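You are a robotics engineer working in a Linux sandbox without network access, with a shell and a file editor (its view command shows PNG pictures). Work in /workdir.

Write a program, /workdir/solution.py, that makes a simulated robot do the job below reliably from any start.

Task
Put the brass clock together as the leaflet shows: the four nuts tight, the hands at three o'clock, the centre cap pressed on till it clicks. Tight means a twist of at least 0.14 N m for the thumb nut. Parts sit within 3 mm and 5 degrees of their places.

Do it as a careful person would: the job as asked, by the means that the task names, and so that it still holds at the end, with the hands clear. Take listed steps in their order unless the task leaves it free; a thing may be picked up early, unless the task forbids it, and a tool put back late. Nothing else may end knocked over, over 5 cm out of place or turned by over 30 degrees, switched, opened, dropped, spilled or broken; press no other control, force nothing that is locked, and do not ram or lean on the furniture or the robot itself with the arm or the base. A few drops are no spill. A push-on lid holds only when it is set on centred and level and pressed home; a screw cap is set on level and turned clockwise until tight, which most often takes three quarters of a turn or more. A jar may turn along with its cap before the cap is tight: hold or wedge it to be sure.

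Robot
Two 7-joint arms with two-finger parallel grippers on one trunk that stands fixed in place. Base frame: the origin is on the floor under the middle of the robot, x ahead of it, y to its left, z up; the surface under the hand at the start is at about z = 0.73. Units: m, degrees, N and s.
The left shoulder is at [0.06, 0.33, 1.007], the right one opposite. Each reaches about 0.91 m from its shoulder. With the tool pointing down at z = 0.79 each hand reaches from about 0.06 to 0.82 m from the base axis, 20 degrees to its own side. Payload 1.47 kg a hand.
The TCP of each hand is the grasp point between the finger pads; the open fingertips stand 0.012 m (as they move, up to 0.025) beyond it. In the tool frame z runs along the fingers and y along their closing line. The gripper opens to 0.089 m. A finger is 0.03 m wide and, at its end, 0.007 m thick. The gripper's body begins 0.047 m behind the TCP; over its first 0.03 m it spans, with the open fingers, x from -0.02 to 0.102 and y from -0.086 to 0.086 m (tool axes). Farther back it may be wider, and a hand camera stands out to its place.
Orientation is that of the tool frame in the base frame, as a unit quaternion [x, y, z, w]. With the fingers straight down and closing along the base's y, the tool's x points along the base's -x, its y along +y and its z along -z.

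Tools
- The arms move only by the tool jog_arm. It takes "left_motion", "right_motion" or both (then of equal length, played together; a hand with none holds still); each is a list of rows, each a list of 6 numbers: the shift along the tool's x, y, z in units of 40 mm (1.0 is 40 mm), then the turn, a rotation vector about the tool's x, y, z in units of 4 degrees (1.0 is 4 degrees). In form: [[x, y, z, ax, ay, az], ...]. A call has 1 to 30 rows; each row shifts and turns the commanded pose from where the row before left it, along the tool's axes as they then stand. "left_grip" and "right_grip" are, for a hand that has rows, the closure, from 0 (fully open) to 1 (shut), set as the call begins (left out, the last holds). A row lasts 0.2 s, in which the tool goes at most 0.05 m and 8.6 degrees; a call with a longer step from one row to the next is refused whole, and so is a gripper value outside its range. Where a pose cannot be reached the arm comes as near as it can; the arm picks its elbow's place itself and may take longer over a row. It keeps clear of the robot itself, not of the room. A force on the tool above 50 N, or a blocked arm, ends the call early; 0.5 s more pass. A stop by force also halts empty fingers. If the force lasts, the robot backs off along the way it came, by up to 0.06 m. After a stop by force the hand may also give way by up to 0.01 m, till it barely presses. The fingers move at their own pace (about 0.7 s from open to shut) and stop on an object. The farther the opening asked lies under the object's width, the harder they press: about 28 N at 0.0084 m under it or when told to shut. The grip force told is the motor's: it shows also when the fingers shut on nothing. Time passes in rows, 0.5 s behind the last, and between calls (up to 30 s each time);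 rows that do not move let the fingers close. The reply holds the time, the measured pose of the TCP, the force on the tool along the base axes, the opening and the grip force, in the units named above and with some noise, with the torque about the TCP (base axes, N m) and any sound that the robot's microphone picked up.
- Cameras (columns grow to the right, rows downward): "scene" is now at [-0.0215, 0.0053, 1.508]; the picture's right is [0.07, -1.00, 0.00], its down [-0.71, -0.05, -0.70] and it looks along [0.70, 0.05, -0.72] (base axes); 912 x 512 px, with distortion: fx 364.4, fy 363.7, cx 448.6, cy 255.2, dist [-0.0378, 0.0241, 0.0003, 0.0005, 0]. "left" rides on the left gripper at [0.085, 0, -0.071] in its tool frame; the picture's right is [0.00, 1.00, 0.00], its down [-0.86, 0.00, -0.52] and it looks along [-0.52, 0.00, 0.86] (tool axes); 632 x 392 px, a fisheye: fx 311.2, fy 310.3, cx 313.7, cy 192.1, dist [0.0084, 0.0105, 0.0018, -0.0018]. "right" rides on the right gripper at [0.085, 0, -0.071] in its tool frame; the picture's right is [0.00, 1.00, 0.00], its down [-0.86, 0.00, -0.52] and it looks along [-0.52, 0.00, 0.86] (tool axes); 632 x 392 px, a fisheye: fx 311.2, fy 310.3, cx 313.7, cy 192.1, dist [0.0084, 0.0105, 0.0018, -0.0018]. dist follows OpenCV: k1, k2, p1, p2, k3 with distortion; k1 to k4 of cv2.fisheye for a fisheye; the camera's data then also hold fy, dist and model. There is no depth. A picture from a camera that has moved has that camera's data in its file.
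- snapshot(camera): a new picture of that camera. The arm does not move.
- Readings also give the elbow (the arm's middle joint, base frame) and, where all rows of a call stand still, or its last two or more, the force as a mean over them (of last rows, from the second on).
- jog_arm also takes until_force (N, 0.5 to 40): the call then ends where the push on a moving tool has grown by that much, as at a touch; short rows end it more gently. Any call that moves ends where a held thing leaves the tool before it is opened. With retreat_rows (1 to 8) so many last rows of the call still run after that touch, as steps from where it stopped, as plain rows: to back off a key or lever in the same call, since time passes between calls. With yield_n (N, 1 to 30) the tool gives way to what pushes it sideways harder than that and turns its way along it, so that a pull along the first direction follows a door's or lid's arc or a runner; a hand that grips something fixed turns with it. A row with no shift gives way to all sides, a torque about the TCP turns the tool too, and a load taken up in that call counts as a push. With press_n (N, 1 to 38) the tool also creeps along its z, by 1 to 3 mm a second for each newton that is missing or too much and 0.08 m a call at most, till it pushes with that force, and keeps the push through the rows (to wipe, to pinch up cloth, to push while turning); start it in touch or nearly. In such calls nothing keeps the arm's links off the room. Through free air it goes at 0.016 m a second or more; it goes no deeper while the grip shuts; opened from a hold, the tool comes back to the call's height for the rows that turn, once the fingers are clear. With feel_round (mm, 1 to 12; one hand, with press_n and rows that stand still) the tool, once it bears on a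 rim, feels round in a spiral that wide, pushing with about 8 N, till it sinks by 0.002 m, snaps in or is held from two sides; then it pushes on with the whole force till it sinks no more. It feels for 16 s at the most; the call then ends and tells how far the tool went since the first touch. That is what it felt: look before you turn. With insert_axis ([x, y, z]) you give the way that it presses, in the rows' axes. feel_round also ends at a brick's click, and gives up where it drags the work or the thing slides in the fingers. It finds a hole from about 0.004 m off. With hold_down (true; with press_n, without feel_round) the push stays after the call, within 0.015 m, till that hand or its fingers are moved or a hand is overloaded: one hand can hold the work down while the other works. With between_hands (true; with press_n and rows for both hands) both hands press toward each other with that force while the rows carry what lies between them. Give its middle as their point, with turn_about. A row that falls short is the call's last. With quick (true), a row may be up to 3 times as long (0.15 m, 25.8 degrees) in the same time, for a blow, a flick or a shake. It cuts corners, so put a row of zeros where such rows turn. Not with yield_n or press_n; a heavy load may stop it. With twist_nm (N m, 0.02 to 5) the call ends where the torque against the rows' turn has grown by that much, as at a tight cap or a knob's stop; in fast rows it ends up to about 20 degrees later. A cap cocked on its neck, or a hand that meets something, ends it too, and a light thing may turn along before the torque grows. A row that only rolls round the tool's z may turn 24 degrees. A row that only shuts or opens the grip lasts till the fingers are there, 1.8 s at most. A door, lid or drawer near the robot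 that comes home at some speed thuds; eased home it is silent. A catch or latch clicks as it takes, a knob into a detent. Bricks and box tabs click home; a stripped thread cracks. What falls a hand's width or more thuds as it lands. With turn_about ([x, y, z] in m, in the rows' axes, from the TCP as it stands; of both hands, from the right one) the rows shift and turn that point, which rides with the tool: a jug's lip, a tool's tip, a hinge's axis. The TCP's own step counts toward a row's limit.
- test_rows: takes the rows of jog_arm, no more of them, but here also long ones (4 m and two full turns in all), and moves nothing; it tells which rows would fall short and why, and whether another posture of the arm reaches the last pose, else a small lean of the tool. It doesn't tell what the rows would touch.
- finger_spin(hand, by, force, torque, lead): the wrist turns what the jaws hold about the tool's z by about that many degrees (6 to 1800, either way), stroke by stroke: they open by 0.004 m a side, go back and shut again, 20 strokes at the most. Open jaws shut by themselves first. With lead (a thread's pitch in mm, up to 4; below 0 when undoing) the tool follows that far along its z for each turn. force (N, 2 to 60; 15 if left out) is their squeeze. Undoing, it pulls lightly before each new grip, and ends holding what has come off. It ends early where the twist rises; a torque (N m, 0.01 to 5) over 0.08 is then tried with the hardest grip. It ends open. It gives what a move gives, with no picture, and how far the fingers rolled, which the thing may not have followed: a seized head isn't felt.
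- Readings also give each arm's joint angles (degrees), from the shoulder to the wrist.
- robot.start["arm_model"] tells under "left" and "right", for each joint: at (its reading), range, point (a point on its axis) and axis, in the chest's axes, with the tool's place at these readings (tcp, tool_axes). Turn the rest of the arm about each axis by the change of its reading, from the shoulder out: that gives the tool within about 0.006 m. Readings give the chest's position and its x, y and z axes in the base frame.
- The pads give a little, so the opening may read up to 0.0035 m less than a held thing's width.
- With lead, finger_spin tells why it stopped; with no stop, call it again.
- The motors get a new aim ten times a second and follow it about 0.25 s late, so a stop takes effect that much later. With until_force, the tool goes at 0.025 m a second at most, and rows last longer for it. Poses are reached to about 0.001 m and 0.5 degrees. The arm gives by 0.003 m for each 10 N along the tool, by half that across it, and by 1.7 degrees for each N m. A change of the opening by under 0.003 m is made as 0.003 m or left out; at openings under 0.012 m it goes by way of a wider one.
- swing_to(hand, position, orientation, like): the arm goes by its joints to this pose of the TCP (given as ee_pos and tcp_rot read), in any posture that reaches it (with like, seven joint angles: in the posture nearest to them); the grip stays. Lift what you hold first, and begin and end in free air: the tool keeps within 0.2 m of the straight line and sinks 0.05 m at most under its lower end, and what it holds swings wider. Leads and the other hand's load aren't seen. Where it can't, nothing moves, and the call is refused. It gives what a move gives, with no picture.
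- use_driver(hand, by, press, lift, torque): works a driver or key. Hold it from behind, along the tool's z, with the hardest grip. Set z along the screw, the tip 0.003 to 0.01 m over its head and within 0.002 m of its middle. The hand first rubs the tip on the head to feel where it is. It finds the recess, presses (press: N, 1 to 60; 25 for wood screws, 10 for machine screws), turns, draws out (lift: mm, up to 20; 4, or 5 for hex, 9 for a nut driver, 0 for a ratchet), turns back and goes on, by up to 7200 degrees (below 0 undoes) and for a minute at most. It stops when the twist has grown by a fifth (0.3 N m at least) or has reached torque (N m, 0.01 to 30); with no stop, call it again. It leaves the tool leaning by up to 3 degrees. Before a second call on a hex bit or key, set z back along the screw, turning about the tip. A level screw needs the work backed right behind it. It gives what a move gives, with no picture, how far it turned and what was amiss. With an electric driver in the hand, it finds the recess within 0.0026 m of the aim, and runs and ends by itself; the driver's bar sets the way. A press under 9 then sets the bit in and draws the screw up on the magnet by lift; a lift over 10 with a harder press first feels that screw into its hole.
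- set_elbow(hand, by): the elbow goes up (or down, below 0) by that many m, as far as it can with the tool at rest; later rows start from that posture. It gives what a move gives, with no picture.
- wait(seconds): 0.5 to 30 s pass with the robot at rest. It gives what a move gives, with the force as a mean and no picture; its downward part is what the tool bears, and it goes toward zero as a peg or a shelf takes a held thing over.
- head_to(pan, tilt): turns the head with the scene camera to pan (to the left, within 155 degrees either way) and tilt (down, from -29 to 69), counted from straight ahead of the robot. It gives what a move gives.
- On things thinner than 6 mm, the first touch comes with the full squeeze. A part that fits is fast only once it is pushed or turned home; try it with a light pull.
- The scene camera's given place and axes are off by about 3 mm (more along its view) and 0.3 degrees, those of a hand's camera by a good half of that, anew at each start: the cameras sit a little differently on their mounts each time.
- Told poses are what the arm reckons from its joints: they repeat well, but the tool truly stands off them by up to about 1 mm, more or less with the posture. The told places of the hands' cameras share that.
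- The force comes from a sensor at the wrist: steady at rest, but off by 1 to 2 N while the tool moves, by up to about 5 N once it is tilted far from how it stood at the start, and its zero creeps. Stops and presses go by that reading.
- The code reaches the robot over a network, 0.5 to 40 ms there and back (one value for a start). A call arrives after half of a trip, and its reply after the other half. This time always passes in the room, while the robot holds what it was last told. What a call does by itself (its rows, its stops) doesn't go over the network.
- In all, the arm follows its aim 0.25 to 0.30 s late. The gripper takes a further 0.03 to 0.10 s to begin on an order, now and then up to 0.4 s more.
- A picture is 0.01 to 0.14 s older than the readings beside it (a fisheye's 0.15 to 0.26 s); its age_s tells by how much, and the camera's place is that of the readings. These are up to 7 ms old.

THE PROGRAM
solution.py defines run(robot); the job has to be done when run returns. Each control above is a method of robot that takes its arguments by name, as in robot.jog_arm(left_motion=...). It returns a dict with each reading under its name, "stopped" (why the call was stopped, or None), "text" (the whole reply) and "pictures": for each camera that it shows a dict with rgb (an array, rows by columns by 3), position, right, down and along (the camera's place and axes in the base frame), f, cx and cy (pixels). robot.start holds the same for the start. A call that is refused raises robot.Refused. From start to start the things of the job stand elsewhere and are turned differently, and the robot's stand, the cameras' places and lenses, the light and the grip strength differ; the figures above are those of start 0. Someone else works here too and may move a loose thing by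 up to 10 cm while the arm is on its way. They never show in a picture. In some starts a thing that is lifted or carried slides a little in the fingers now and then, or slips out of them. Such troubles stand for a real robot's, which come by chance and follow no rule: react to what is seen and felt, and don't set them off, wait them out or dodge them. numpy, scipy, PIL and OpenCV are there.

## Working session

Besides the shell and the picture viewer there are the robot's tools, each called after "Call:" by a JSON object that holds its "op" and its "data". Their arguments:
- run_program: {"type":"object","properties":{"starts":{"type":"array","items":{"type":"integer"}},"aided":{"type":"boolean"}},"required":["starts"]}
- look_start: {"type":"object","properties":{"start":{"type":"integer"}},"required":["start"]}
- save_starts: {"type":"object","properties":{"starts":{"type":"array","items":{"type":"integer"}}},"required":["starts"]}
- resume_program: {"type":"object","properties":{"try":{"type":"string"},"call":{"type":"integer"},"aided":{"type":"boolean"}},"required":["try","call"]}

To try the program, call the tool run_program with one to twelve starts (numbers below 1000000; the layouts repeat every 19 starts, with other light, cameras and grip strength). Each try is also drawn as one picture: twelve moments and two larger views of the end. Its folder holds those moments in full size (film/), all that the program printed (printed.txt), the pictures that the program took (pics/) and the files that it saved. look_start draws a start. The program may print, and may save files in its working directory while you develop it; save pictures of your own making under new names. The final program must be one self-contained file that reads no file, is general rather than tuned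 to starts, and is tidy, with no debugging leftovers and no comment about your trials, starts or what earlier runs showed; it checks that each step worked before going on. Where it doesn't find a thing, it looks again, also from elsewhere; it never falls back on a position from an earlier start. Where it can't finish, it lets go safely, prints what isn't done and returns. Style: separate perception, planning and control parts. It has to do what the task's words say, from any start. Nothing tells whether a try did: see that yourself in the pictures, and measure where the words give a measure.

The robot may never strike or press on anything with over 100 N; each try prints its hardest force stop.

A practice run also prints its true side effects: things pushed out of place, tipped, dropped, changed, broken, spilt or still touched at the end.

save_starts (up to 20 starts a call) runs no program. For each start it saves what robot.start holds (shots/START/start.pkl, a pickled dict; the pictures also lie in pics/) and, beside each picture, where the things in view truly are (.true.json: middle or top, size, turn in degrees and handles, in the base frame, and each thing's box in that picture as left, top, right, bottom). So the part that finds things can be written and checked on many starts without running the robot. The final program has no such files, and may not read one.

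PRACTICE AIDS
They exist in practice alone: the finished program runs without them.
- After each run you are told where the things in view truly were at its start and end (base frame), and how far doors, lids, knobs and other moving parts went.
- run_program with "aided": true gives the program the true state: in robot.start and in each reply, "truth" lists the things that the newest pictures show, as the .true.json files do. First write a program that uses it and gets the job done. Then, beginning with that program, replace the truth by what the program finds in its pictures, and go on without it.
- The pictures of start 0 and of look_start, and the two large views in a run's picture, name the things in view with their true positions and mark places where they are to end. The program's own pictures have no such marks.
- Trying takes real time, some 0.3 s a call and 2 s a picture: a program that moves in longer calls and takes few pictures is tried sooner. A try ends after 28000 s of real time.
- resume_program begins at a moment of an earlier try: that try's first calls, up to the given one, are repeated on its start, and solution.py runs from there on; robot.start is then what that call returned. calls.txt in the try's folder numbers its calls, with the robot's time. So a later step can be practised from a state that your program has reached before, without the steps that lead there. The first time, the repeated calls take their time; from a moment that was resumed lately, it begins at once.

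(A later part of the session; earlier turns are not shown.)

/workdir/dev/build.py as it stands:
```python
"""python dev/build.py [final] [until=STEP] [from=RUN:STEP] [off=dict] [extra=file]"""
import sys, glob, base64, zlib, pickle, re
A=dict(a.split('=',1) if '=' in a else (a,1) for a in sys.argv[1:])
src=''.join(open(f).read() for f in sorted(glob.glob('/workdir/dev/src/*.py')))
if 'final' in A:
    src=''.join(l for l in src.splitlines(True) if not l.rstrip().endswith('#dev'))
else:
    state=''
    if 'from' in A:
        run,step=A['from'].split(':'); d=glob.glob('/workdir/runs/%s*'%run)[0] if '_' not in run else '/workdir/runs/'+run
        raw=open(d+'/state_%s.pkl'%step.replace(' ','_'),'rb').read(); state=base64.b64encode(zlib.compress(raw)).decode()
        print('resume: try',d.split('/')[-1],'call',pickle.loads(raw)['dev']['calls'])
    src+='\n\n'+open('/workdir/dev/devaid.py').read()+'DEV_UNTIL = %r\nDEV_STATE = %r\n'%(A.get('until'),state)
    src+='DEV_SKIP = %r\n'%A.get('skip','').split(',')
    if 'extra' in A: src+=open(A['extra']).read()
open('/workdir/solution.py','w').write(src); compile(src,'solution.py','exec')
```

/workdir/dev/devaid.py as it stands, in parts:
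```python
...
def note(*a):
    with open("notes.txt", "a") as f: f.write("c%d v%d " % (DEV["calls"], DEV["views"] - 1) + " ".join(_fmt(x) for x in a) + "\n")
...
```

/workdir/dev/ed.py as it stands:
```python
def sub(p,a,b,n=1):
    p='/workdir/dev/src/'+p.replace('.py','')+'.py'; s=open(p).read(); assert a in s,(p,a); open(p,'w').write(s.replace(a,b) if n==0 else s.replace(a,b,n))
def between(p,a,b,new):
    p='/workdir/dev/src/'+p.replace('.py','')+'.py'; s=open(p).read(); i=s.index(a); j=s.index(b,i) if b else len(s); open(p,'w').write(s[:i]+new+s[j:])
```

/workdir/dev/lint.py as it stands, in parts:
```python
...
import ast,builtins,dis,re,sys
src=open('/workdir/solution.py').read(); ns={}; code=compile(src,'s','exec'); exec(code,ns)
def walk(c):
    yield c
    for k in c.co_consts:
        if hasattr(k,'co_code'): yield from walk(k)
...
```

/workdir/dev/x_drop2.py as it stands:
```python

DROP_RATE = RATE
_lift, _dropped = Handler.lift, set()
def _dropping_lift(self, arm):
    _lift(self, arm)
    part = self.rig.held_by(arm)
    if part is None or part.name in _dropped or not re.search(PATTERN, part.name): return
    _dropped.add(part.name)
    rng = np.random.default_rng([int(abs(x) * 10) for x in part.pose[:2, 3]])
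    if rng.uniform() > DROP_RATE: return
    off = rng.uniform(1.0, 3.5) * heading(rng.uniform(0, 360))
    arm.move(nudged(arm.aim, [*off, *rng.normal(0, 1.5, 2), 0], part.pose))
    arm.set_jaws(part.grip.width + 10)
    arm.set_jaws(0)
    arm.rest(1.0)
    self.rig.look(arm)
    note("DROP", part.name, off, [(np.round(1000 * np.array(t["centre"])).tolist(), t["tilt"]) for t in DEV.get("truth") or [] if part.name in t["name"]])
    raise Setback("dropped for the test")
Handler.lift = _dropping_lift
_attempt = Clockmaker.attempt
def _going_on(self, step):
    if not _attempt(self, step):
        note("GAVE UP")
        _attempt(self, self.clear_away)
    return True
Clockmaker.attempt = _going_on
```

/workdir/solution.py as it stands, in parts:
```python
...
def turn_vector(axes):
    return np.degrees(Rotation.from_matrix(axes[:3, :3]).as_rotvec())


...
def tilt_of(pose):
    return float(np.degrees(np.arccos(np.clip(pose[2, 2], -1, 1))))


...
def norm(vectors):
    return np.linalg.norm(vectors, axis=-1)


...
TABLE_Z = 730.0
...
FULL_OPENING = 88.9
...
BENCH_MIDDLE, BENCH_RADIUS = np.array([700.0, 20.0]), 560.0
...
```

```bash
cd /workdir && python dev/build.py final && python dev/lint.py && awk 'length>120{print FILENAME":"FNR": "length": "$0}' solution.py && grep -n -i -E "dev|note\(|truth|open\(|pickle" solution.py
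```

```text
unknown attrs ['Refused', 'finger_spin', 'jog_arm', 'snapshot', 'swing_to', 'wait']
unused ['_', 'run']
lines 2153 long 16
solution.py:275: 123:         super().__init__(np.pad(rim[smooth], ((0, 0), (0, 1))), np.pad(outward[smooth], ((0, 0), (0, 1))), low, high, show)
solution.py:303: 126:         axes = np.array([[turn([0, tilt, 0]) @ turn(twist * UP) for twist in range(0, 360, 4)] for tilt in range(15, 160, 3)])
solution.py:414: 128: DIAL = Shape(Slab(ring(34.8, 54.3), 60, 15.9, 17.5), numerals(17.5), *(Rod(2.5, 0, 15.9, *foot, show="") for foot in DIAL_FEET))
solution.py:489: 121:             return Thing(name, shape, self.wheel_tray, upright(*slot, 0), False, Grip(9, *band), upright(*pin, 0), gates)
solution.py:492: 126:             return Thing(name, shape, self.fittings_tray, upright(*slot, 0), True, Grip(14, 5, 3.2, ((0, 0, 0), (0, 0, 180))),
solution.py:493: 128:                          upright(0, 0, height, yaw), on_centre(height), Grip(blade, 1.1, 1.6, ((33, 0, 0), (33, 0, 180)), (0,)))
solution.py:520: 123:         self.dial = loose("dial", DIAL, keyed=True, grip=Grip(21.4, 16.7, 4.5, rim, (0, 6, 12, 24, 30, 36), (0, 2.5, 5.2)),
solution.py:541: 121:         """The height of the table under the points, or of the tray or back plate whose rim is more than `inset` away."""
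solution.py:574: 121:     return float(np.interp(opening, [0, 10, 16, 22, 31, 44.5, 65, 89], [24.5, 25.4, 25.4, 25.2, 24.9, 23.9, 20.3, 12.5]))
solution.py:752: 127:             seen.append((view, own, np.stack([view.project(apply(probe, own.points)) - pixels for probe in probes], 1) / 0.01))
solution.py:888: 125:     fits = [refine(part.shape, part.pose @ upright(0, 0, 0, yaw), [view], [0.4, 0.4, 0.4, 0, 0, 4], others, reaches=(3, 1.5))
solution.py:897: 130:         return refine(part.shape, start, [view], [1.5 if wide else 0.3, 0.3, 2, 0.5, 3, part.keyed], about=pads, reaches=(3, 1.5))
solution.py:904: 123:         return fit.support - abs(change[0, 3]) / 40 - abs(change[2, 3]) / 200 - norm(turn_vector(change) / [150, 150, 500])
solution.py:976: 125:     starts = [shifted(fit.pose, 2.5 * heading(angle)) for fit in sorted(fits, key=merit)[-3:] for angle in range(0, 360, 60)]
solution.py:986: 127:         points = np.stack(np.meshgrid(BENCH_MIDDLE[0] + ticks, BENCH_MIDDLE[1] + ticks, [TABLE_Z], indexing="ij"), -1)[:, :, 0]
solution.py:1193: 131:                 yield tilt_of(end) / 2 + strain + max(0, 12 - overlap) + 2 * max(0, 3.5 - room) + 3 * max(0, 2 - over_table), grasp
solution.py:1201: 129:     options = [(cost + extra, grasp, girth[0], opening) for girth in girths for cost, grasp in fallen_grasps(bench, part, *girth)
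solution.py:1202: 124:                for extra, opening in ((0, girth[0] + 10), (6, girth[0] + 5), (3, min(2 * shape.radius + 10, FULL_OPENING)))]
solution.py:1268: 127:                     spots.append((reach_shortage(spot) + 2 * max(0.0, 20 - room) + abs(yaw) / 2 + gap(spot, start) / 20, spot))
solution.py:1280: 128:     """Bare spots on the table for the part, the best first: clear of the points to avoid, and in reach of one of those arms."""
solution.py:1312: 123:             goal = min((upright(*spot[:3, 3], yaw) @ righted(part.shape, grasp) for yaw in range(-180, 180, 15)), key=cost)
solution.py:1428: 123:             self.note(self.robot.swing_to(hand=self.side, position=(target[:3, 3] / 1000).tolist(), like=self.USUAL_JOINTS,
solution.py:1445: 122:         stopped = self.follow([start @ upright(0, 0, 0, angle * step / count) for step in range(1, count + 1)], **options)
solution.py:1623: 128:             fit = locate(thing, riders, views, np.r_[BENCH_MIDDLE, level], BENCH_RADIUS, free_places(bench.table, thing, taken))
solution.py:1725: 127:         whole = replace(clock, shape=Shape(Placed(BACK_PLATE, np.eye(4)), *(Placed(part.shape, part.place) for part in marks)))
solution.py:1728: 134:             fit = refine(whole.shape, at_height(fit.pose, clock.pose[2, 3]), views, level_freedom(clock, 0.4), others, reaches=(1.5,))
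solution.py:1785: 123:         overhead = self.rig.look_at(arm, axes, part.shape.middle(part.pose), plan.opening + 20, 17 + part.shape.radius / 8)
solution.py:1824: 123:         """Carries the part to a bare spot on the table, clear of the points to avoid and in reach of one of those arms."""
solution.py:1940: 122:         """Spins the nut between the jaws home.  Tells whether it bore the torque, with the fingers clear of the plate."""
solution.py:1952: 127:         stance = plan_stance([part.pose @ tool for tool in tools], opening, self.bench.near(part.pose[:3, 3], 130, but=[part]))
solution.py:1960: 121:         """Turns a part on its pin to where it should point: the anchor held by its tube, a hand loosely by its blade."""
solution.py:1962: 129:         arm, tool = self.stand_over(part, [grasp_pose(handle, spot, lean) for spot in handle.spots for lean in handle.leans], 20)
solution.py:1990: 123:         """Reckons where a part that slipped out has come down.  Tells whether it is likely back on a peg or on its pin."""
solution.py:2022: 121:             self.handler.put_aside(bench.cap, np.concatenate([apply(pose, BACK_PLATE.cloud)[::5, :2] for pose in poses]))
1350:        self.note(robot.start)
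1355:    def note(self, reply):
1401:        self.note(self.robot.jog_arm(**options))
1428:            self.note(self.robot.swing_to(hand=self.side, position=(target[:3, 3] / 1000).tolist(), like=self.USUAL_JOINTS,
1476:        self.note(self.robot.finger_spin(hand=self.side, by=angle, torque=torque, lead=lead))
1493:        self.note(self.robot.wait(seconds=seconds))
```

```bash
cd /workdir && cp solution.py /tmp/before.py && cat > /tmp/wrap.py <<'EOF'
import glob, io, tokenize, re
LIM=120
docs={
'"""The height of the table under the points, or of the tray or back plate whose rim is more than `inset` away."""':
 '"""The height of the table under the points, or of the tray or back plate that they lie `inset` within."""',
'"""Bare spots on the table for the part, the best first: clear of the points to avoid, and in reach of one of those arms."""':
 '"""Bare spots on the table for the part, the best first: clear of the points to avoid, in reach of those arms."""',
'"""Carries the part to a bare spot on the table, clear of the points to avoid and in reach of one of those arms."""':
 '"""Carries the part to a bare spot on the table, clear of the points to avoid, in reach of one of those arms."""',
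'"""Spins the nut between the jaws home.  Tells whether it bore the torque, with the fingers clear of the plate."""':
 '"""Spins the nut between the jaws home.  Tells whether it bore the torque, with the fingers off the plate."""',
'"""Turns a part on its pin to where it should point: the anchor held by its tube, a hand loosely by its blade."""':
 '"""Turns a part on its pin to where it should point: the anchor by its tube, a hand loosely by its blade."""',
'"""Reckons where a part that slipped out has come down.  Tells whether it is likely back on a peg or on its pin."""':
 '"""Reckons where a part that slipped out has come down.  Tells whether that is likely on a peg or its pin."""',
}
hand={
'''                yield tilt_of(end) / 2 + strain + max(0, 12 - overlap) + 2 * max(0, 3.5 - room) + 3 * max(0, 2 - over_table), grasp
''':'''                yield (tilt_of(end) / 2 + strain + max(0, 12 - overlap) + 2 * max(0, 3.5 - room)
                       + 3 * max(0, 2 - over_table), grasp)
''',
'''        return fit.support - abs(change[0, 3]) / 40 - abs(change[2, 3]) / 200 - norm(turn_vector(change) / [150, 150, 500])
''':'''        return (fit.support - abs(change[0, 3]) / 40 - abs(change[2, 3]) / 200
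                - norm(turn_vector(change) / [150, 150, 500]))
''',
}
def wrap(text):
    lines=text.split('\n'); toks=list(tokenize.generate_tokens(io.StringIO(text).readline))
    stack=[]; cands={}
    for k,t in enumerate(toks):
        if t.type==tokenize.OP and t.string in '([{': stack.append(t.end[1])
        elif t.type==tokenize.OP and t.string in ')]}': stack.pop()
        elif stack and len(lines[t.start[0]-1])>LIM and not lines[t.start[0]-1].endswith('#dev'):
            n=toks[k+1]
            if t.string==',' and n.start[0]==t.start[0]: cands.setdefault(t.start[0],[]).append((len(stack),1,n.start[1],stack[-1]))
            if t.string=='for' and t.start[1]>stack[-1]: cands.setdefault(t.start[0],[]).append((len(stack),0,t.start[1],stack[-1]))
    for row,c in sorted(cands.items(),reverse=True):
        l=lines[row-1]; c=[x for x in c if x[2]<=LIM+1 and x[3]+len(l)-x[2]<=LIM]
        if not c: continue
        d,kind,col,ind=min(c,key=lambda x:(x[0],x[1],(len(l)-x[2])<14,-x[2]))
        lines[row-1:row]=[l[:col].rstrip(),' '*ind+l[col:]]
    return '\n'.join(lines)
for f in sorted(glob.glob('/workdir/dev/src/*.py')):
    s=open(f).read()
    for a,b in {**docs,**hand}.items(): s=s.replace(a,b)
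    s=s.replace('self.note(','self.take_in(').replace('def note(self','def take_in(self')
    open(f,'w').write(wrap(s))
EOF
grep -n "\.note(" dev/devaid.py dev/x_drop2.py dev/lib.py; python /tmp/wrap.py && python dev/build.py final && python dev/lint.py && awk 'length>120{print FNR": "length": "$0}' solution.py; diff /tmp/before.py solution.py | grep '^>' ; python - <<'EOF'
import ast
def d(p):
    t=ast.parse(open(p).read().replace('take_in','note'))
    for n in ast.walk(t):
        if isinstance(n,(ast.FunctionDef,ast.ClassDef,ast.Module)) and ast.get_docstring(n): n.body=n.body[1:]
    return ast.dump(t)
print('same code:',d('/tmp/before.py')==d('/workdir/solution.py'))
EOF
```

```text
unknown attrs ['Refused', 'finger_spin', 'jog_arm', 'snapshot', 'swing_to', 'wait']
unused ['_', 'run']
lines 2181 long 0
>         super().__init__(np.pad(rim[smooth], ((0, 0), (0, 1))), np.pad(outward[smooth], ((0, 0), (0, 1))),
>                          low, high, show)
>         axes = np.array([[turn([0, tilt, 0]) @ turn(twist * UP) for twist in range(0, 360, 4)]
>                          for tilt in range(15, 160, 3)])
> DIAL = Shape(Slab(ring(34.8, 54.3), 60, 15.9, 17.5), numerals(17.5),
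>              *(Rod(2.5, 0, 15.9, *foot, show="") for foot in DIAL_FEET))
>             return Thing(name, shape, self.wheel_tray, upright(*slot, 0), False, Grip(9, *band),
>                          upright(*pin, 0), gates)
>             return Thing(name, shape, self.fittings_tray, upright(*slot, 0), True,
>                          Grip(14, 5, 3.2, ((0, 0, 0), (0, 0, 180))),
>                          upright(0, 0, height, yaw), on_centre(height),
>                          Grip(blade, 1.1, 1.6, ((33, 0, 0), (33, 0, 180)), (0,)))
>         self.dial = loose("dial", DIAL, keyed=True,
>                           grip=Grip(21.4, 16.7, 4.5, rim, (0, 6, 12, 24, 30, 36), (0, 2.5, 5.2)),
>         """The height of the table under the points, or of the tray or back plate that they lie `inset` within."""
>     return float(np.interp(opening, [0, 10, 16, 22, 31, 44.5, 65, 89],
>                            [24.5, 25.4, 25.4, 25.2, 24.9, 23.9, 20.3, 12.5]))
>             seen.append((view, own,
>                          np.stack([view.project(apply(probe, own.points)) - pixels for probe in probes], 1) / 0.01))
>     fits = [refine(part.shape, part.pose @ upright(0, 0, 0, yaw), [view], [0.4, 0.4, 0.4, 0, 0, 4], others,
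>                    reaches=(3, 1.5))
>         return refine(part.shape, start, [view], [1.5 if wide else 0.3, 0.3, 2, 0.5, 3, part.keyed], about=pads,
>                       reaches=(3, 1.5))
>         return (fit.support - abs(change[0, 3]) / 40 - abs(change[2, 3]) / 200
>                 - norm(turn_vector(change) / [150, 150, 500]))
>     starts = [shifted(fit.pose, 2.5 * heading(angle)) for fit in sorted(fits, key=merit)[-3:]
>               for angle in range(0, 360, 60)]
>         points = np.stack(np.meshgrid(BENCH_MIDDLE[0] + ticks, BENCH_MIDDLE[1] + ticks, [TABLE_Z], indexing="ij"),
>                           -1)[:, :, 0]
>                 yield (tilt_of(end) / 2 + strain + max(0, 12 - overlap) + 2 * max(0, 3.5 - room)
>                        + 3 * max(0, 2 - over_table), grasp)
>     options = [(cost + extra, grasp, girth[0], opening) for girth in girths
>                for cost, grasp in fallen_grasps(bench, part, *girth)
>                for extra,
>                opening in ((0, girth[0] + 10), (6, girth[0] + 5), (3, min(2 * shape.radius + 10, FULL_OPENING)))]
>                     spots.append((reach_shortage(spot) + 2 * max(0.0, 20 - room) + abs(yaw) / 2 + gap(spot, start) / 20,
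>                                   spot))
>     """Bare spots on the table for the part, the best first: clear of the points to avoid, in reach of those arms."""
>             goal = min((upright(*spot[:3, 3], yaw) @ righted(part.shape, grasp) for yaw in range(-180, 180, 15)),
>                        key=cost)
>         self.take_in(robot.start)
>     def take_in(self, reply):
>         self.take_in(self.robot.jog_arm(**options))
>             self.take_in(self.robot.swing_to(hand=self.side, position=(target[:3, 3] / 1000).tolist(),
>                                              like=self.USUAL_JOINTS,
>         stopped = self.follow([start @ upright(0, 0, 0, angle * step / count) for step in range(1, count + 1)],
>                               **options)
>         self.take_in(self.robot.finger_spin(hand=self.side, by=angle, torque=torque, lead=lead))
>         self.take_in(self.robot.wait(seconds=seconds))
>             fit = locate(thing, riders, views, np.r_[BENCH_MIDDLE, level], BENCH_RADIUS,
>                          free_places(bench.table, thing, taken))
>         whole = replace(clock,
>                         shape=Shape(Placed(BACK_PLATE, np.eye(4)), *(Placed(part.shape, part.place) for part in marks)))
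>             fit = refine(whole.shape, at_height(fit.pose, clock.pose[2, 3]), views, level_freedom(clock, 0.4), others,
>                          reaches=(1.5,))
>         overhead = self.rig.look_at(arm, axes, part.shape.middle(part.pose), plan.opening + 20,
>                                     17 + part.shape.radius / 8)
>         """Carries the part to a bare spot on the table, clear of the points to avoid, in reach of one of those arms."""
>         """Spins the nut between the jaws home.  Tells whether it bore the torque, with the fingers off the plate."""
>         stance = plan_stance([part.pose @ tool for tool in tools], opening,
>                              self.bench.near(part.pose[:3, 3], 130, but=[part]))
>         """Turns a part on its pin to where it should point: the anchor by its tube, a hand loosely by its blade."""
>         arm, tool = self.stand_over(part, [grasp_pose(handle, spot, lean) for spot in handle.spots
>                                            for lean in handle.leans], 20)
>         """Reckons where a part that slipped out has come down.  Tells whether that is likely on a peg or its pin."""
>             self.handler.put_aside(bench.cap,
>                                    np.concatenate([apply(pose, BACK_PLATE.cloud)[::5, :2] for pose in poses]))
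same code: True
```

```bash
cd /workdir && python - <<'EOF'
exec(open('/workdir/dev/ed.py').read())
import glob
def s(f,a,b):
    p=glob.glob('/workdir/dev/src/%s*'%f)[0]; t=open(p).read(); assert t.count(a)==1,(f,a); open(p,'w').write(t.replace(a,b))
s('e_','''               for extra,
               opening in ((0, girth[0] + 10), (6, girth[0] + 5), (3, min(2 * shape.radius + 10, FULL_OPENING)))]
''','''               for extra, opening in ((0, girth[0] + 10), (6, girth[0] + 5),
                                      (3, min(2 * shape.radius + 10, FULL_OPENING)))]
''')
s('d_','''        points = np.stack(np.meshgrid(BENCH_MIDDLE[0] + ticks, BENCH_MIDDLE[1] + ticks, [TABLE_Z], indexing="ij"),
                          -1)[:, :, 0]
''','''        points = np.stack(np.meshgrid(BENCH_MIDDLE[0] + ticks, BENCH_MIDDLE[1] + ticks, [TABLE_Z],
                                      indexing="ij"), -1)[:, :, 0]
''')
EOF
python dev/build.py final && python dev/lint.py && cp -r dev/src dev/src_030 && cp solution.py dev/final_030.py
```

```text
unknown attrs ['Refused', 'finger_spin', 'jog_arm', 'snapshot', 'swing_to', 'wait']
unused ['_', 'run']
lines 2181 long 0
```

Call:
{"op": "run_program", "data": {"starts": [200,201,202,203,204,205,206,207,208,209]}}

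```text
start 200: the program ran to its end; ended at 1714 s after 781 calls; force stops 0; side effects: none; picture: runs/030_start200/film.png
truly, at the start (base frame, m): clock back plate middle [0.735, 0.058, 0.783], turned -106.0 degrees; spring barrel middle [0.831, 0.396, 0.767], turned -122.0 degrees; escape wheel middle [0.704, 0.369, 0.767], turned -122.0 degrees; clock anchor middle [0.751, 0.443, 0.767], turned -122.0 degrees; large clock wheel middle [0.781, 0.315, 0.767], turned -122.0 degrees; medium clock wheel middle [0.735, 0.243, 0.767], turned -122.0 degrees; hour wheel middle [0.662, 0.301, 0.752], turned -122.0 degrees; clock pillar middle [0.653, -0.142, 0.767], turned -94.0 degrees; clock pillar middle [0.651, -0.187, 0.767], turned -94.0 degrees; clock pillar middle [0.648, -0.232, 0.767], turned -94.0 degrees; clock pillar middle [0.645, -0.277, 0.767], turned -94.0 degrees; hour hand middle [0.622, -0.325, 0.748], turned -94.0 degrees; minute hand middle [0.626, -0.366, 0.748], turned -94.0 degrees; clock front plate middle [0.789, -0.124, 0.752], turned -92.0 degrees; clock dial middle [0.762, -0.296, 0.739], turned -77.0 degrees; thumb nut middle [0.595, -0.139, 0.75], turned -94.0 degrees
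truly, at the end (base frame, m): clock back plate middle [0.622, 0.001, 0.783], turned -87.0 degrees; spring barrel middle [0.583, 0.017, 0.769], turned -142.0 degrees; escape wheel middle [0.649, -0.007, 0.769], turned -141.0 degrees; clock anchor middle [0.656, 0.022, 0.769], turned -103.0 degrees; large clock wheel middle [0.614, 0.0, 0.769], turned -140.0 degrees; medium clock wheel middle [0.629, -0.028, 0.769], turned -157.0 degrees; hour wheel middle [0.615, 0.001, 0.803], turned -67.0 degrees; clock pillar middle [0.674, 0.061, 0.769], turned -78.0 degrees; clock pillar middle [0.68, -0.054, 0.769], turned -93.0 degrees; clock pillar middle [0.55, 0.055, 0.769], turned -78.0 degrees; clock pillar middle [0.556, -0.061, 0.769], turned -78.0 degrees; hour hand middle [0.616, -0.014, 0.815], turned -177.0 degrees; minute hand middle [0.636, 0.002, 0.823], turned -86.0 degrees; clock front plate middle [0.623, 0.001, 0.796], turned -87.0 degrees; clock dial middle [0.615, 0.001, 0.8], turned -87.0 degrees; thumb nut middle [0.674, 0.062, 0.801], turned -104.0 degrees
Setback: the cap is not where it was
Setback: what the right hand held has slipped out
The clock is together.

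start 201: the program ran to its end; ended at 1797 s after 825 calls; force stops 0; side effects: none; picture: runs/030_start201/film.png
truly, at the start (base frame, m): clock back plate middle [0.712, 0.041, 0.783], turned -99.0 degrees; spring barrel middle [0.699, 0.412, 0.767], turned -85.0 degrees; escape wheel middle [0.615, 0.313, 0.767], turned -85.0 degrees; clock anchor middle [0.606, 0.4, 0.767], turned -85.0 degrees; large clock wheel middle [0.708, 0.317, 0.767], turned -85.0 degrees; medium clock wheel middle [0.716, 0.233, 0.767], turned -85.0 degrees; hour wheel middle [0.622, 0.234, 0.752], turned -85.0 degrees; clock pillar middle [0.643, -0.114, 0.767], turned -91.0 degrees; clock pillar middle [0.642, -0.159, 0.767], turned -91.0 degrees; clock pillar middle [0.642, -0.204, 0.767], turned -91.0 degrees; clock pillar middle [0.641, -0.249, 0.767], turned -91.0 degrees; hour hand middle [0.62, -0.298, 0.748], turned -91.0 degrees; minute hand middle [0.626, -0.339, 0.748], turned -91.0 degrees; clock front plate middle [0.824, -0.141, 0.752], turned -84.0 degrees; clock dial middle [0.766, -0.311, 0.739], turned -74.0 degrees; thumb nut middle [0.585, -0.113, 0.75], turned -91.0 degrees
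truly, at the end (base frame, m): clock back plate middle [0.622, 0.002, 0.783], turned -90.0 degrees; spring barrel middle [0.584, 0.02, 0.769], turned -120.0 degrees; escape wheel middle [0.648, -0.007, 0.769], turned -120.0 degrees; clock anchor middle [0.657, 0.021, 0.769], turned -104.0 degrees; large clock wheel middle [0.615, 0.003, 0.769], turned -125.0 degrees; medium clock wheel middle [0.627, -0.028, 0.769], turned -115.0 degrees; hour wheel middle [0.615, 0.002, 0.803], turned -21.0 degrees; clock pillar middle [0.677, 0.06, 0.769], turned -84.0 degrees; clock pillar middle [0.677, -0.056, 0.769], turned -84.0 degrees; clock pillar middle [0.553, 0.06, 0.769], turned -68.0 degrees; clock pillar middle [0.553, -0.056, 0.769], turned -83.0 degrees; hour hand middle [0.614, -0.012, 0.815], turned 180.0 degrees; minute hand middle [0.636, 0.002, 0.823], turned -92.0 degrees; clock front plate middle [0.622, 0.002, 0.796], turned -90.0 degrees; clock dial middle [0.614, 0.002, 0.8], turned -90.0 degrees; thumb nut middle [0.677, 0.06, 0.801], turned -77.0 degrees
The clock is together.

start 202: the program ran to its end; ended at 1640 s after 738 calls; force stops 0; side effects: none; picture: runs/030_start202/film.png
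truly, at the start (base frame, m): clock back plate middle [0.799, 0.042, 0.783], turned -76.0 degrees; spring barrel middle [0.719, 0.403, 0.767], turned -86.0 degrees; escape wheel middle [0.633, 0.306, 0.767], turned -86.0 degrees; clock anchor middle [0.627, 0.393, 0.767], turned -86.0 degrees; large clock wheel middle [0.726, 0.308, 0.767], turned -86.0 degrees; medium clock wheel middle [0.732, 0.223, 0.767], turned -86.0 degrees; hour wheel middle [0.639, 0.227, 0.752], turned -86.0 degrees; clock pillar middle [0.645, -0.084, 0.767], turned -89.0 degrees; clock pillar middle [0.646, -0.129, 0.767], turned -89.0 degrees; clock pillar middle [0.646, -0.174, 0.767], turned -89.0 degrees; clock pillar middle [0.647, -0.219, 0.767], turned -89.0 degrees; hour hand middle [0.628, -0.269, 0.748], turned -89.0 degrees; minute hand middle [0.635, -0.309, 0.748], turned -89.0 degrees; clock front plate middle [0.776, -0.145, 0.752], turned -86.0 degrees; clock dial middle [0.859, -0.295, 0.739], turned -84.0 degrees; thumb nut middle [0.587, -0.085, 0.75], turned -89.0 degrees
truly, at the end (base frame, m): clock back plate middle [0.623, 0.044, 0.783], turned -96.0 degrees; spring barrel middle [0.587, 0.066, 0.769], turned -111.0 degrees; escape wheel middle [0.648, 0.032, 0.769], turned -111.0 degrees; clock anchor middle [0.659, 0.059, 0.769], turned -112.0 degrees; large clock wheel middle [0.615, 0.045, 0.769], turned -111.0 degrees; medium clock wheel middle [0.624, 0.014, 0.769], turned -125.0 degrees; hour wheel middle [0.616, 0.045, 0.803], turned -32.0 degrees; clock pillar middle [0.684, 0.096, 0.769], turned -85.0 degrees; clock pillar middle [0.671, -0.02, 0.769], turned -85.0 degrees; clock pillar middle [0.56, 0.109, 0.769], turned -70.0 degrees; clock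 pillar middle [0.547, -0.006, 0.769], turned -71.0 degrees; hour hand middle [0.614, 0.03, 0.815], turned 174.0 degrees; minute hand middle [0.637, 0.043, 0.823], turned -96.0 degrees; clock front plate middle [0.623, 0.045, 0.796], turned -96.0 degrees; clock dial middle [0.615, 0.046, 0.8], turned -96.0 degrees; thumb nut middle [0.683, 0.096, 0.801], turned -85.0 degrees
The clock is together.

start 203: the program ran to its end; ended at 1621 s after 726 calls; force stops 0; side effects: none; picture: runs/030_start203/film.png
truly, at the start (base frame, m): clock back plate middle [0.8, 0.061, 0.783], turned -102.0 degrees; spring barrel middle [0.758, 0.388, 0.767], turned -93.0 degrees; escape wheel middle [0.661, 0.303, 0.767], turned -93.0 degrees; clock anchor middle [0.665, 0.389, 0.767], turned -93.0 degrees; large clock wheel middle [0.753, 0.293, 0.767], turned -93.0 degrees; medium clock wheel middle [0.749, 0.208, 0.767], turned -93.0 degrees; hour wheel middle [0.657, 0.223, 0.752], turned -93.0 degrees; clock pillar middle [0.639, -0.123, 0.767], turned -92.0 degrees; clock pillar middle [0.638, -0.168, 0.767], turned -92.0 degrees; clock pillar middle [0.636, -0.213, 0.767], turned -92.0 degrees; clock pillar middle [0.634, -0.258, 0.767], turned -92.0 degrees; hour hand middle [0.613, -0.306, 0.748], turned -92.0 degrees; minute hand middle [0.618, -0.347, 0.748], turned -92.0 degrees; clock front plate middle [0.827, -0.143, 0.752], turned -94.0 degrees; clock dial middle [0.781, -0.341, 0.739], turned -115.0 degrees; thumb nut middle [0.581, -0.121, 0.75], turned -92.0 degrees
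truly, at the end (base frame, m): clock back plate middle [0.623, 0.003, 0.783], turned -89.0 degrees; spring barrel middle [0.584, 0.02, 0.769], turned -136.0 degrees; escape wheel middle [0.65, -0.006, 0.769], turned -120.0 degrees; clock anchor middle [0.658, 0.023, 0.769], turned -106.0 degrees; large clock wheel middle [0.616, 0.003, 0.769], turned -120.0 degrees; medium clock wheel middle [0.628, -0.027, 0.769], turned -135.0 degrees; hour wheel middle [0.615, 0.003, 0.803], turned -44.0 degrees; clock pillar middle [0.677, 0.062, 0.769], turned -80.0 degrees; clock pillar middle [0.678, -0.055, 0.769], turned -79.0 degrees; clock pillar middle [0.553, 0.06, 0.769], turned -64.0 degrees; clock pillar middle [0.554, -0.056, 0.769], turned -82.0 degrees; hour hand middle [0.616, -0.012, 0.815], turned -179.0 degrees; minute hand middle [0.637, 0.004, 0.823], turned -89.0 degrees; clock front plate middle [0.624, 0.003, 0.796], turned -89.0 degrees; clock dial middle [0.616, 0.003, 0.8], turned -89.0 degrees; thumb nut middle [0.677, 0.062, 0.801], turned -91.0 degrees
The clock is together.

start 204: the program ran to its end; ended at 1713 s after 786 calls; force stops 0; side effects: none; picture: runs/030_start204/film.png
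truly, at the start (base frame, m): clock back plate middle [0.713, 0.075, 0.783], turned -86.0 degrees; spring barrel middle [0.775, 0.424, 0.767], turned -77.0 degrees; escape wheel middle [0.705, 0.315, 0.767], turned -77.0 degrees; clock anchor middle [0.685, 0.4, 0.767], turned -77.0 degrees; large clock wheel middle [0.797, 0.331, 0.767], turned -77.0 degrees; medium clock wheel middle [0.816, 0.249, 0.767], turned -77.0 degrees; hour wheel middle [0.723, 0.237, 0.752], turned -77.0 degrees; clock pillar middle [0.662, -0.141, 0.767], turned -94.0 degrees; clock pillar middle [0.658, -0.186, 0.767], turned -94.0 degrees; clock pillar middle [0.655, -0.23, 0.767], turned -94.0 degrees; clock pillar middle [0.652, -0.275, 0.767], turned -94.0 degrees; hour hand middle [0.628, -0.323, 0.748], turned -94.0 degrees; minute hand middle [0.631, -0.364, 0.748], turned -94.0 degrees; clock front plate middle [0.822, -0.132, 0.752], turned -93.0 degrees; clock dial middle [0.768, -0.306, 0.739], turned -102.0 degrees; thumb nut middle [0.604, -0.136, 0.75], turned -94.0 degrees
truly, at the end (base frame, m): clock back plate middle [0.614, 0.02, 0.783], turned -88.0 degrees; spring barrel middle [0.574, 0.036, 0.769], turned -118.0 degrees; escape wheel middle [0.641, 0.012, 0.769], turned -99.0 degrees; clock anchor middle [0.648, 0.041, 0.769], turned -103.0 degrees; large clock wheel middle [0.607, 0.02, 0.769], turned -101.0 degrees; medium clock wheel middle [0.62, -0.009, 0.769], turned -146.0 degrees; hour wheel middle [0.606, 0.02, 0.803], turned -23.0 degrees; clock pillar middle [0.667, 0.081, 0.769], turned -80.0 degrees; clock pillar middle [0.671, -0.035, 0.769], turned -78.0 degrees; clock pillar middle [0.542, 0.075, 0.769], turned -64.0 degrees; clock pillar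 middle [0.547, -0.04, 0.769], turned -77.0 degrees; hour hand middle [0.607, 0.005, 0.815], turned -178.0 degrees; minute hand middle [0.628, 0.021, 0.823], turned -88.0 degrees; clock front plate middle [0.614, 0.02, 0.796], turned -88.0 degrees; clock dial middle [0.607, 0.02, 0.8], turned -88.0 degrees; thumb nut middle [0.666, 0.081, 0.801], turned -30.0 degrees
Setback: the nut 4 is not where it was
The clock is together.

start 205: the program ran to its end; ended at 2515 s after 1231 calls; force stops 0; side effects: none; picture: runs/030_start205/film.png
truly, at the start (base frame, m): clock back plate middle [0.793, 0.053, 0.783], turned -89.0 degrees; spring barrel middle [0.753, 0.381, 0.767], turned -112.0 degrees; escape wheel middle [0.633, 0.334, 0.767], turned -112.0 degrees; clock anchor middle [0.666, 0.414, 0.767], turned -112.0 degrees; large clock wheel middle [0.717, 0.294, 0.767], turned -112.0 degrees; medium clock wheel middle [0.684, 0.215, 0.767], turned -112.0 degrees; hour wheel middle [0.602, 0.26, 0.752], turned -112.0 degrees; clock pillar middle [0.639, -0.084, 0.767], turned -93.0 degrees; clock pillar middle [0.636, -0.129, 0.767], turned -93.0 degrees; clock pillar middle [0.634, -0.174, 0.767], turned -93.0 degrees; clock pillar middle [0.632, -0.219, 0.767], turned -93.0 degrees; hour hand middle [0.61, -0.267, 0.748], turned -93.0 degrees; minute hand middle [0.614, -0.309, 0.748], turned -93.0 degrees; clock front plate middle [0.827, -0.14, 0.752], turned -88.0 degrees; clock dial middle [0.876, -0.31, 0.739], turned -87.0 degrees; thumb nut middle [0.581, -0.082, 0.75], turned -93.0 degrees
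truly, at the end (base frame, m): clock back plate middle [0.622, 0.036, 0.783], turned -101.0 degrees; spring barrel middle [0.588, 0.06, 0.769], turned -139.0 degrees; escape wheel middle [0.647, 0.022, 0.769], turned -139.0 degrees; clock anchor middle [0.66, 0.049, 0.769], turned -114.0 degrees; large clock wheel middle [0.615, 0.037, 0.769], turned -136.0 degrees; medium clock wheel middle [0.622, 0.006, 0.769], turned -167.0 degrees; hour wheel middle [0.615, 0.037, 0.803], turned -82.0 degrees; clock pillar middle [0.665, -0.031, 0.769], turned -94.0 degrees; clock pillar middle [0.565, 0.106, 0.769], turned -78.0 degrees; clock pillar middle [0.543, -0.008, 0.769], turned -78.0 degrees; hour hand middle [0.612, 0.023, 0.815], turned 169.0 degrees; minute hand middle [0.636, 0.034, 0.823], turned -99.0 degrees; clock front plate middle [0.622, 0.036, 0.796], turned -101.0 degrees; clock dial middle [0.614, 0.038, 0.8], turned -101.0 degrees; thumb nut middle [0.687, 0.083, 0.801], turned -96.0 degrees; thumb nut middle [0.665, -0.031, 0.801], turned -115.0 degrees
Setback: what the right hand held has slipped out
Setback: the cap is not where it was
Setback: the cap is not where it was
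Setback: what the left hand held has slipped out
Setback: the cap has not clicked
Setback: the cap has not clicked
Setback: the cap has not clicked
Setback: the cap has not clicked
Setback: the cap has not clicked
Setback: the cap has not clicked
Setback: the cap has not clicked
Setback: the cap has not clicked
Setback: the cap has not clicked
Setback: the cap has not clicked
Setback: the cap has not clicked
Setback: the cap has not clicked
Setback: the cap has not clicked
Setback: the cap has not clicked
Not done: press the cap on; check the hands and the cap

start 206: the program ran to its end; ended at 1635 s after 749 calls; force stops 0; side effects: none; picture: runs/030_start206/film.png
truly, at the start (base frame, m): clock back plate middle [0.724, 0.06, 0.783], turned -108.0 degrees; spring barrel middle [0.748, 0.444, 0.767], turned -58.0 degrees; escape wheel middle [0.717, 0.319, 0.767], turned -58.0 degrees; clock anchor middle [0.671, 0.392, 0.767], turned -58.0 degrees; large clock wheel middle [0.799, 0.364, 0.767], turned -58.0 degrees; medium clock wheel middle [0.844, 0.292, 0.767], turned -58.0 degrees; hour wheel middle [0.759, 0.251, 0.752], turned -58.0 degrees; clock pillar middle [0.647, -0.095, 0.767], turned -88.0 degrees; clock pillar middle [0.649, -0.14, 0.767], turned -88.0 degrees; clock pillar middle [0.65, -0.185, 0.767], turned -88.0 degrees; clock pillar middle [0.652, -0.23, 0.767], turned -88.0 degrees; hour hand middle [0.633, -0.279, 0.748], turned -88.0 degrees; minute hand middle [0.641, -0.32, 0.748], turned -88.0 degrees; clock front plate middle [0.788, -0.146, 0.752], turned -93.0 degrees; clock dial middle [0.763, -0.336, 0.739], turned -98.0 degrees; thumb nut middle [0.589, -0.097, 0.75], turned -88.0 degrees
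truly, at the end (base frame, m): clock back plate middle [0.613, 0.018, 0.783], turned -90.0 degrees; spring barrel middle [0.574, 0.036, 0.769], turned -98.0 degrees; escape wheel middle [0.639, 0.009, 0.769], turned -97.0 degrees; clock anchor middle [0.648, 0.037, 0.769], turned -105.0 degrees; large clock wheel middle [0.605, 0.018, 0.769], turned -96.0 degrees; medium clock wheel middle [0.618, -0.012, 0.769], turned -141.0 degrees; hour wheel middle [0.606, 0.018, 0.803], turned 0.0 degrees; clock pillar middle [0.667, 0.076, 0.769], turned -60.0 degrees; clock pillar middle [0.667, -0.04, 0.769], turned -83.0 degrees; clock pillar middle [0.543, 0.076, 0.769], turned -69.0 degrees; clock pillar middle [0.543, -0.04, 0.769], turned -60.0 degrees; hour hand middle [0.606, 0.003, 0.815], turned -180.0 degrees; minute hand middle [0.627, 0.018, 0.823], turned -90.0 degrees; clock front plate middle [0.613, 0.018, 0.796], turned -90.0 degrees; clock dial middle [0.605, 0.018, 0.8], turned -90.0 degrees; thumb nut middle [0.667, 0.076, 0.801], turned -77.0 degrees
The clock is together.

start 207: the program ran to its end; ended at 1881 s after 888 calls; force stops 0; side effects: none; picture: runs/030_start207/film.png
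truly, at the start (base frame, m): clock back plate middle [0.758, 0.033, 0.783], turned -93.0 degrees; spring barrel middle [0.698, 0.401, 0.767], turned -68.0 degrees; escape wheel middle [0.645, 0.283, 0.767], turned -68.0 degrees; clock anchor middle [0.613, 0.363, 0.767], turned -68.0 degrees; large clock wheel middle [0.734, 0.312, 0.767], turned -68.0 degrees; medium clock wheel middle [0.765, 0.234, 0.767], turned -68.0 degrees; hour wheel middle [0.675, 0.208, 0.752], turned -68.0 degrees; clock pillar middle [0.649, -0.118, 0.767], turned -98.0 degrees; clock pillar middle [0.643, -0.162, 0.767], turned -98.0 degrees; clock pillar middle [0.638, -0.207, 0.767], turned -98.0 degrees; clock pillar middle [0.632, -0.251, 0.767], turned -98.0 degrees; hour hand middle [0.605, -0.297, 0.748], turned -98.0 degrees; minute hand middle [0.606, -0.339, 0.748], turned -98.0 degrees; clock front plate middle [0.812, -0.138, 0.752], turned -88.0 degrees; clock dial middle [0.815, -0.324, 0.739], turned -73.0 degrees; thumb nut middle [0.592, -0.11, 0.75], turned -98.0 degrees
truly, at the end (base frame, m): clock back plate middle [0.616, 0.021, 0.783], turned -89.0 degrees; spring barrel middle [0.577, 0.038, 0.769], turned -102.0 degrees; escape wheel middle [0.642, 0.012, 0.769], turned -92.0 degrees; clock anchor middle [0.65, 0.04, 0.769], turned -105.0 degrees; large clock wheel middle [0.608, 0.02, 0.769], turned -93.0 degrees; medium clock wheel middle [0.621, -0.009, 0.769], turned -109.0 degrees; hour wheel middle [0.675, 0.209, 0.752], turned -68.0 degrees; clock pillar middle [0.669, 0.079, 0.769], turned -87.0 degrees; clock pillar middle [0.671, -0.037, 0.769], turned -88.0 degrees; clock pillar middle [0.545, 0.077, 0.769], turned -66.0 degrees; clock pillar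 middle [0.547, -0.039, 0.769], turned -78.0 degrees; hour hand middle [0.605, -0.297, 0.748], turned -98.0 degrees; minute hand middle [0.606, -0.339, 0.748], turned -98.0 degrees; clock front plate middle [0.616, 0.02, 0.796], turned -89.0 degrees; clock dial middle [0.695, -0.097, 0.753], turned -149.0 degrees; thumb nut middle [0.669, 0.08, 0.801], turned -104.0 degrees
Setback: the cap is not where it was
Setback: what the right hand held has slipped out
Setback: what the right hand held has slipped out
Setback: the dial is not where it was
Setback: the dial is not where it was
Setback: the dial is not where it was
Setback: the dial is not where it was
Setback: the dial is not where it was
Setback: the dial is not where it was
Setback: the dial is not where it was
Setback: the dial is not where it was
Setback: the dial is not where it was
Setback: the dial is not where it was
Setback: the dial is not where it was
Setback: the dial is not where it was
Not done: put on the dial; put on the hour wheel; put on the hour hand; put on the minute hand; set the hands to three o'clock; press the cap on; check the hands and the cap

start 208: the program ran to its end; ended at 1364 s after 640 calls; force stops 0; side effects: skel nut3 on the floor; picture: runs/030_start208/film.png
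truly, at the start (base frame, m): clock back plate middle [0.724, 0.044, 0.783], turned -75.0 degrees; spring barrel middle [0.699, 0.424, 0.767], turned -80.0 degrees; escape wheel middle [0.624, 0.319, 0.767], turned -80.0 degrees; clock anchor middle [0.608, 0.405, 0.767], turned -80.0 degrees; large clock wheel middle [0.716, 0.331, 0.767], turned -80.0 degrees; medium clock wheel middle [0.732, 0.247, 0.767], turned -80.0 degrees; hour wheel middle [0.638, 0.24, 0.752], turned -80.0 degrees; clock pillar middle [0.664, -0.104, 0.767], turned -95.0 degrees; clock pillar middle [0.66, -0.149, 0.767], turned -95.0 degrees; clock pillar middle [0.656, -0.194, 0.767], turned -95.0 degrees; clock pillar middle [0.652, -0.239, 0.767], turned -95.0 degrees; hour hand middle [0.628, -0.286, 0.748], turned -95.0 degrees; minute hand middle [0.631, -0.327, 0.748], turned -95.0 degrees; clock front plate middle [0.797, -0.14, 0.752], turned -90.0 degrees; clock dial middle [0.785, -0.335, 0.739], turned -84.0 degrees; thumb nut middle [0.606, -0.099, 0.75], turned -95.0 degrees
truly, at the end (base frame, m): clock back plate middle [0.618, 0.018, 0.783], turned -87.0 degrees; spring barrel middle [0.579, 0.034, 0.769], turned -117.0 degrees; escape wheel middle [0.644, 0.01, 0.769], turned -95.0 degrees; clock anchor middle [0.652, 0.039, 0.769], turned -103.0 degrees; large clock wheel middle [0.611, 0.019, 0.769], turned -97.0 degrees; medium clock wheel middle [0.625, -0.011, 0.769], turned -115.0 degrees; hour wheel middle [0.638, 0.241, 0.752], turned -80.0 degrees; clock pillar middle [0.67, 0.079, 0.769], turned -80.0 degrees; clock pillar middle [0.675, -0.037, 0.769], turned -78.0 degrees; clock pillar middle [0.545, 0.073, 0.769], turned -79.0 degrees; clock pillar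 middle [0.552, -0.043, 0.769], turned -77.0 degrees; hour hand middle [0.628, -0.286, 0.748], turned -95.0 degrees; minute hand middle [0.631, -0.327, 0.748], turned -95.0 degrees; clock front plate middle [0.618, 0.019, 0.796], turned -87.0 degrees; clock dial middle [0.785, -0.335, 0.739], turned -84.0 degrees; thumb nut middle [0.67, 0.079, 0.801], turned -104.0 degrees
Setback: nut 2 has not come tight
Setback: what the right hand held has slipped out
Setback: the nut 4 is not where it was
Setback: the nut 4 is not where it was
Setback: no arm can carry the nut 4
Setback: no arm can carry the nut 4
Setback: no arm can carry the nut 4
Setback: no arm can carry the nut 4
Setback: no arm can carry the nut 4
Setback: no arm can carry the nut 4
Setback: no arm can carry the nut 4
Setback: no arm can carry the nut 4
Setback: no arm can carry the nut 4
Setback: no arm can carry the nut 4
Setback: no arm can carry the nut 4
Not done: screw on nut 4; put on the dial; put on the hour wheel; put on the hour hand; put on the minute hand; set the hands to three o'clock; press the cap on; check the hands and the cap

start 209: the program ran to its end; ended at 1645 s after 730 calls; force stops 0; side effects: none; picture: runs/030_start209/film.png
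truly, at the start (base frame, m): clock back plate middle [0.798, 0.038, 0.783], turned -108.0 degrees; spring barrel middle [0.72, 0.416, 0.767], turned -77.0 degrees; escape wheel middle [0.65, 0.307, 0.767], turned -77.0 degrees; clock anchor middle [0.63, 0.392, 0.767], turned -77.0 degrees; large clock wheel middle [0.741, 0.324, 0.767], turned -77.0 degrees; medium clock wheel middle [0.761, 0.241, 0.767], turned -77.0 degrees; hour wheel middle [0.668, 0.229, 0.752], turned -77.0 degrees; clock pillar middle [0.651, -0.107, 0.767], turned -95.0 degrees; clock pillar middle [0.647, -0.152, 0.767], turned -95.0 degrees; clock pillar middle [0.644, -0.197, 0.767], turned -95.0 degrees; clock pillar middle [0.64, -0.241, 0.767], turned -95.0 degrees; hour hand middle [0.616, -0.289, 0.748], turned -95.0 degrees; minute hand middle [0.619, -0.33, 0.748], turned -95.0 degrees; clock front plate middle [0.797, -0.14, 0.752], turned -90.0 degrees; clock dial middle [0.824, -0.324, 0.739], turned -110.0 degrees; thumb nut middle [0.593, -0.102, 0.75], turned -95.0 degrees
truly, at the end (base frame, m): clock back plate middle [0.614, 0.018, 0.783], turned -89.0 degrees; spring barrel middle [0.575, 0.035, 0.769], turned -119.0 degrees; escape wheel middle [0.64, 0.009, 0.769], turned -99.0 degrees; clock anchor middle [0.648, 0.037, 0.769], turned -105.0 degrees; large clock wheel middle [0.606, 0.018, 0.769], turned -100.0 degrees; medium clock wheel middle [0.619, -0.012, 0.769], turned -118.0 degrees; hour wheel middle [0.607, 0.018, 0.803], turned -28.0 degrees; clock pillar middle [0.668, 0.077, 0.769], turned -79.0 degrees; clock pillar middle [0.669, -0.04, 0.769], turned -79.0 degrees; clock pillar middle [0.544, 0.075, 0.769], turned -67.0 degrees; clock pillar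 middle [0.546, -0.041, 0.769], turned -80.0 degrees; hour hand middle [0.607, 0.003, 0.815], turned -179.0 degrees; minute hand middle [0.628, 0.019, 0.823], turned -89.0 degrees; clock front plate middle [0.614, 0.018, 0.796], turned -89.0 degrees; clock dial middle [0.607, 0.018, 0.8], turned -89.0 degrees; thumb nut middle [0.668, 0.077, 0.801], turned -109.0 degrees
The clock is together.
```

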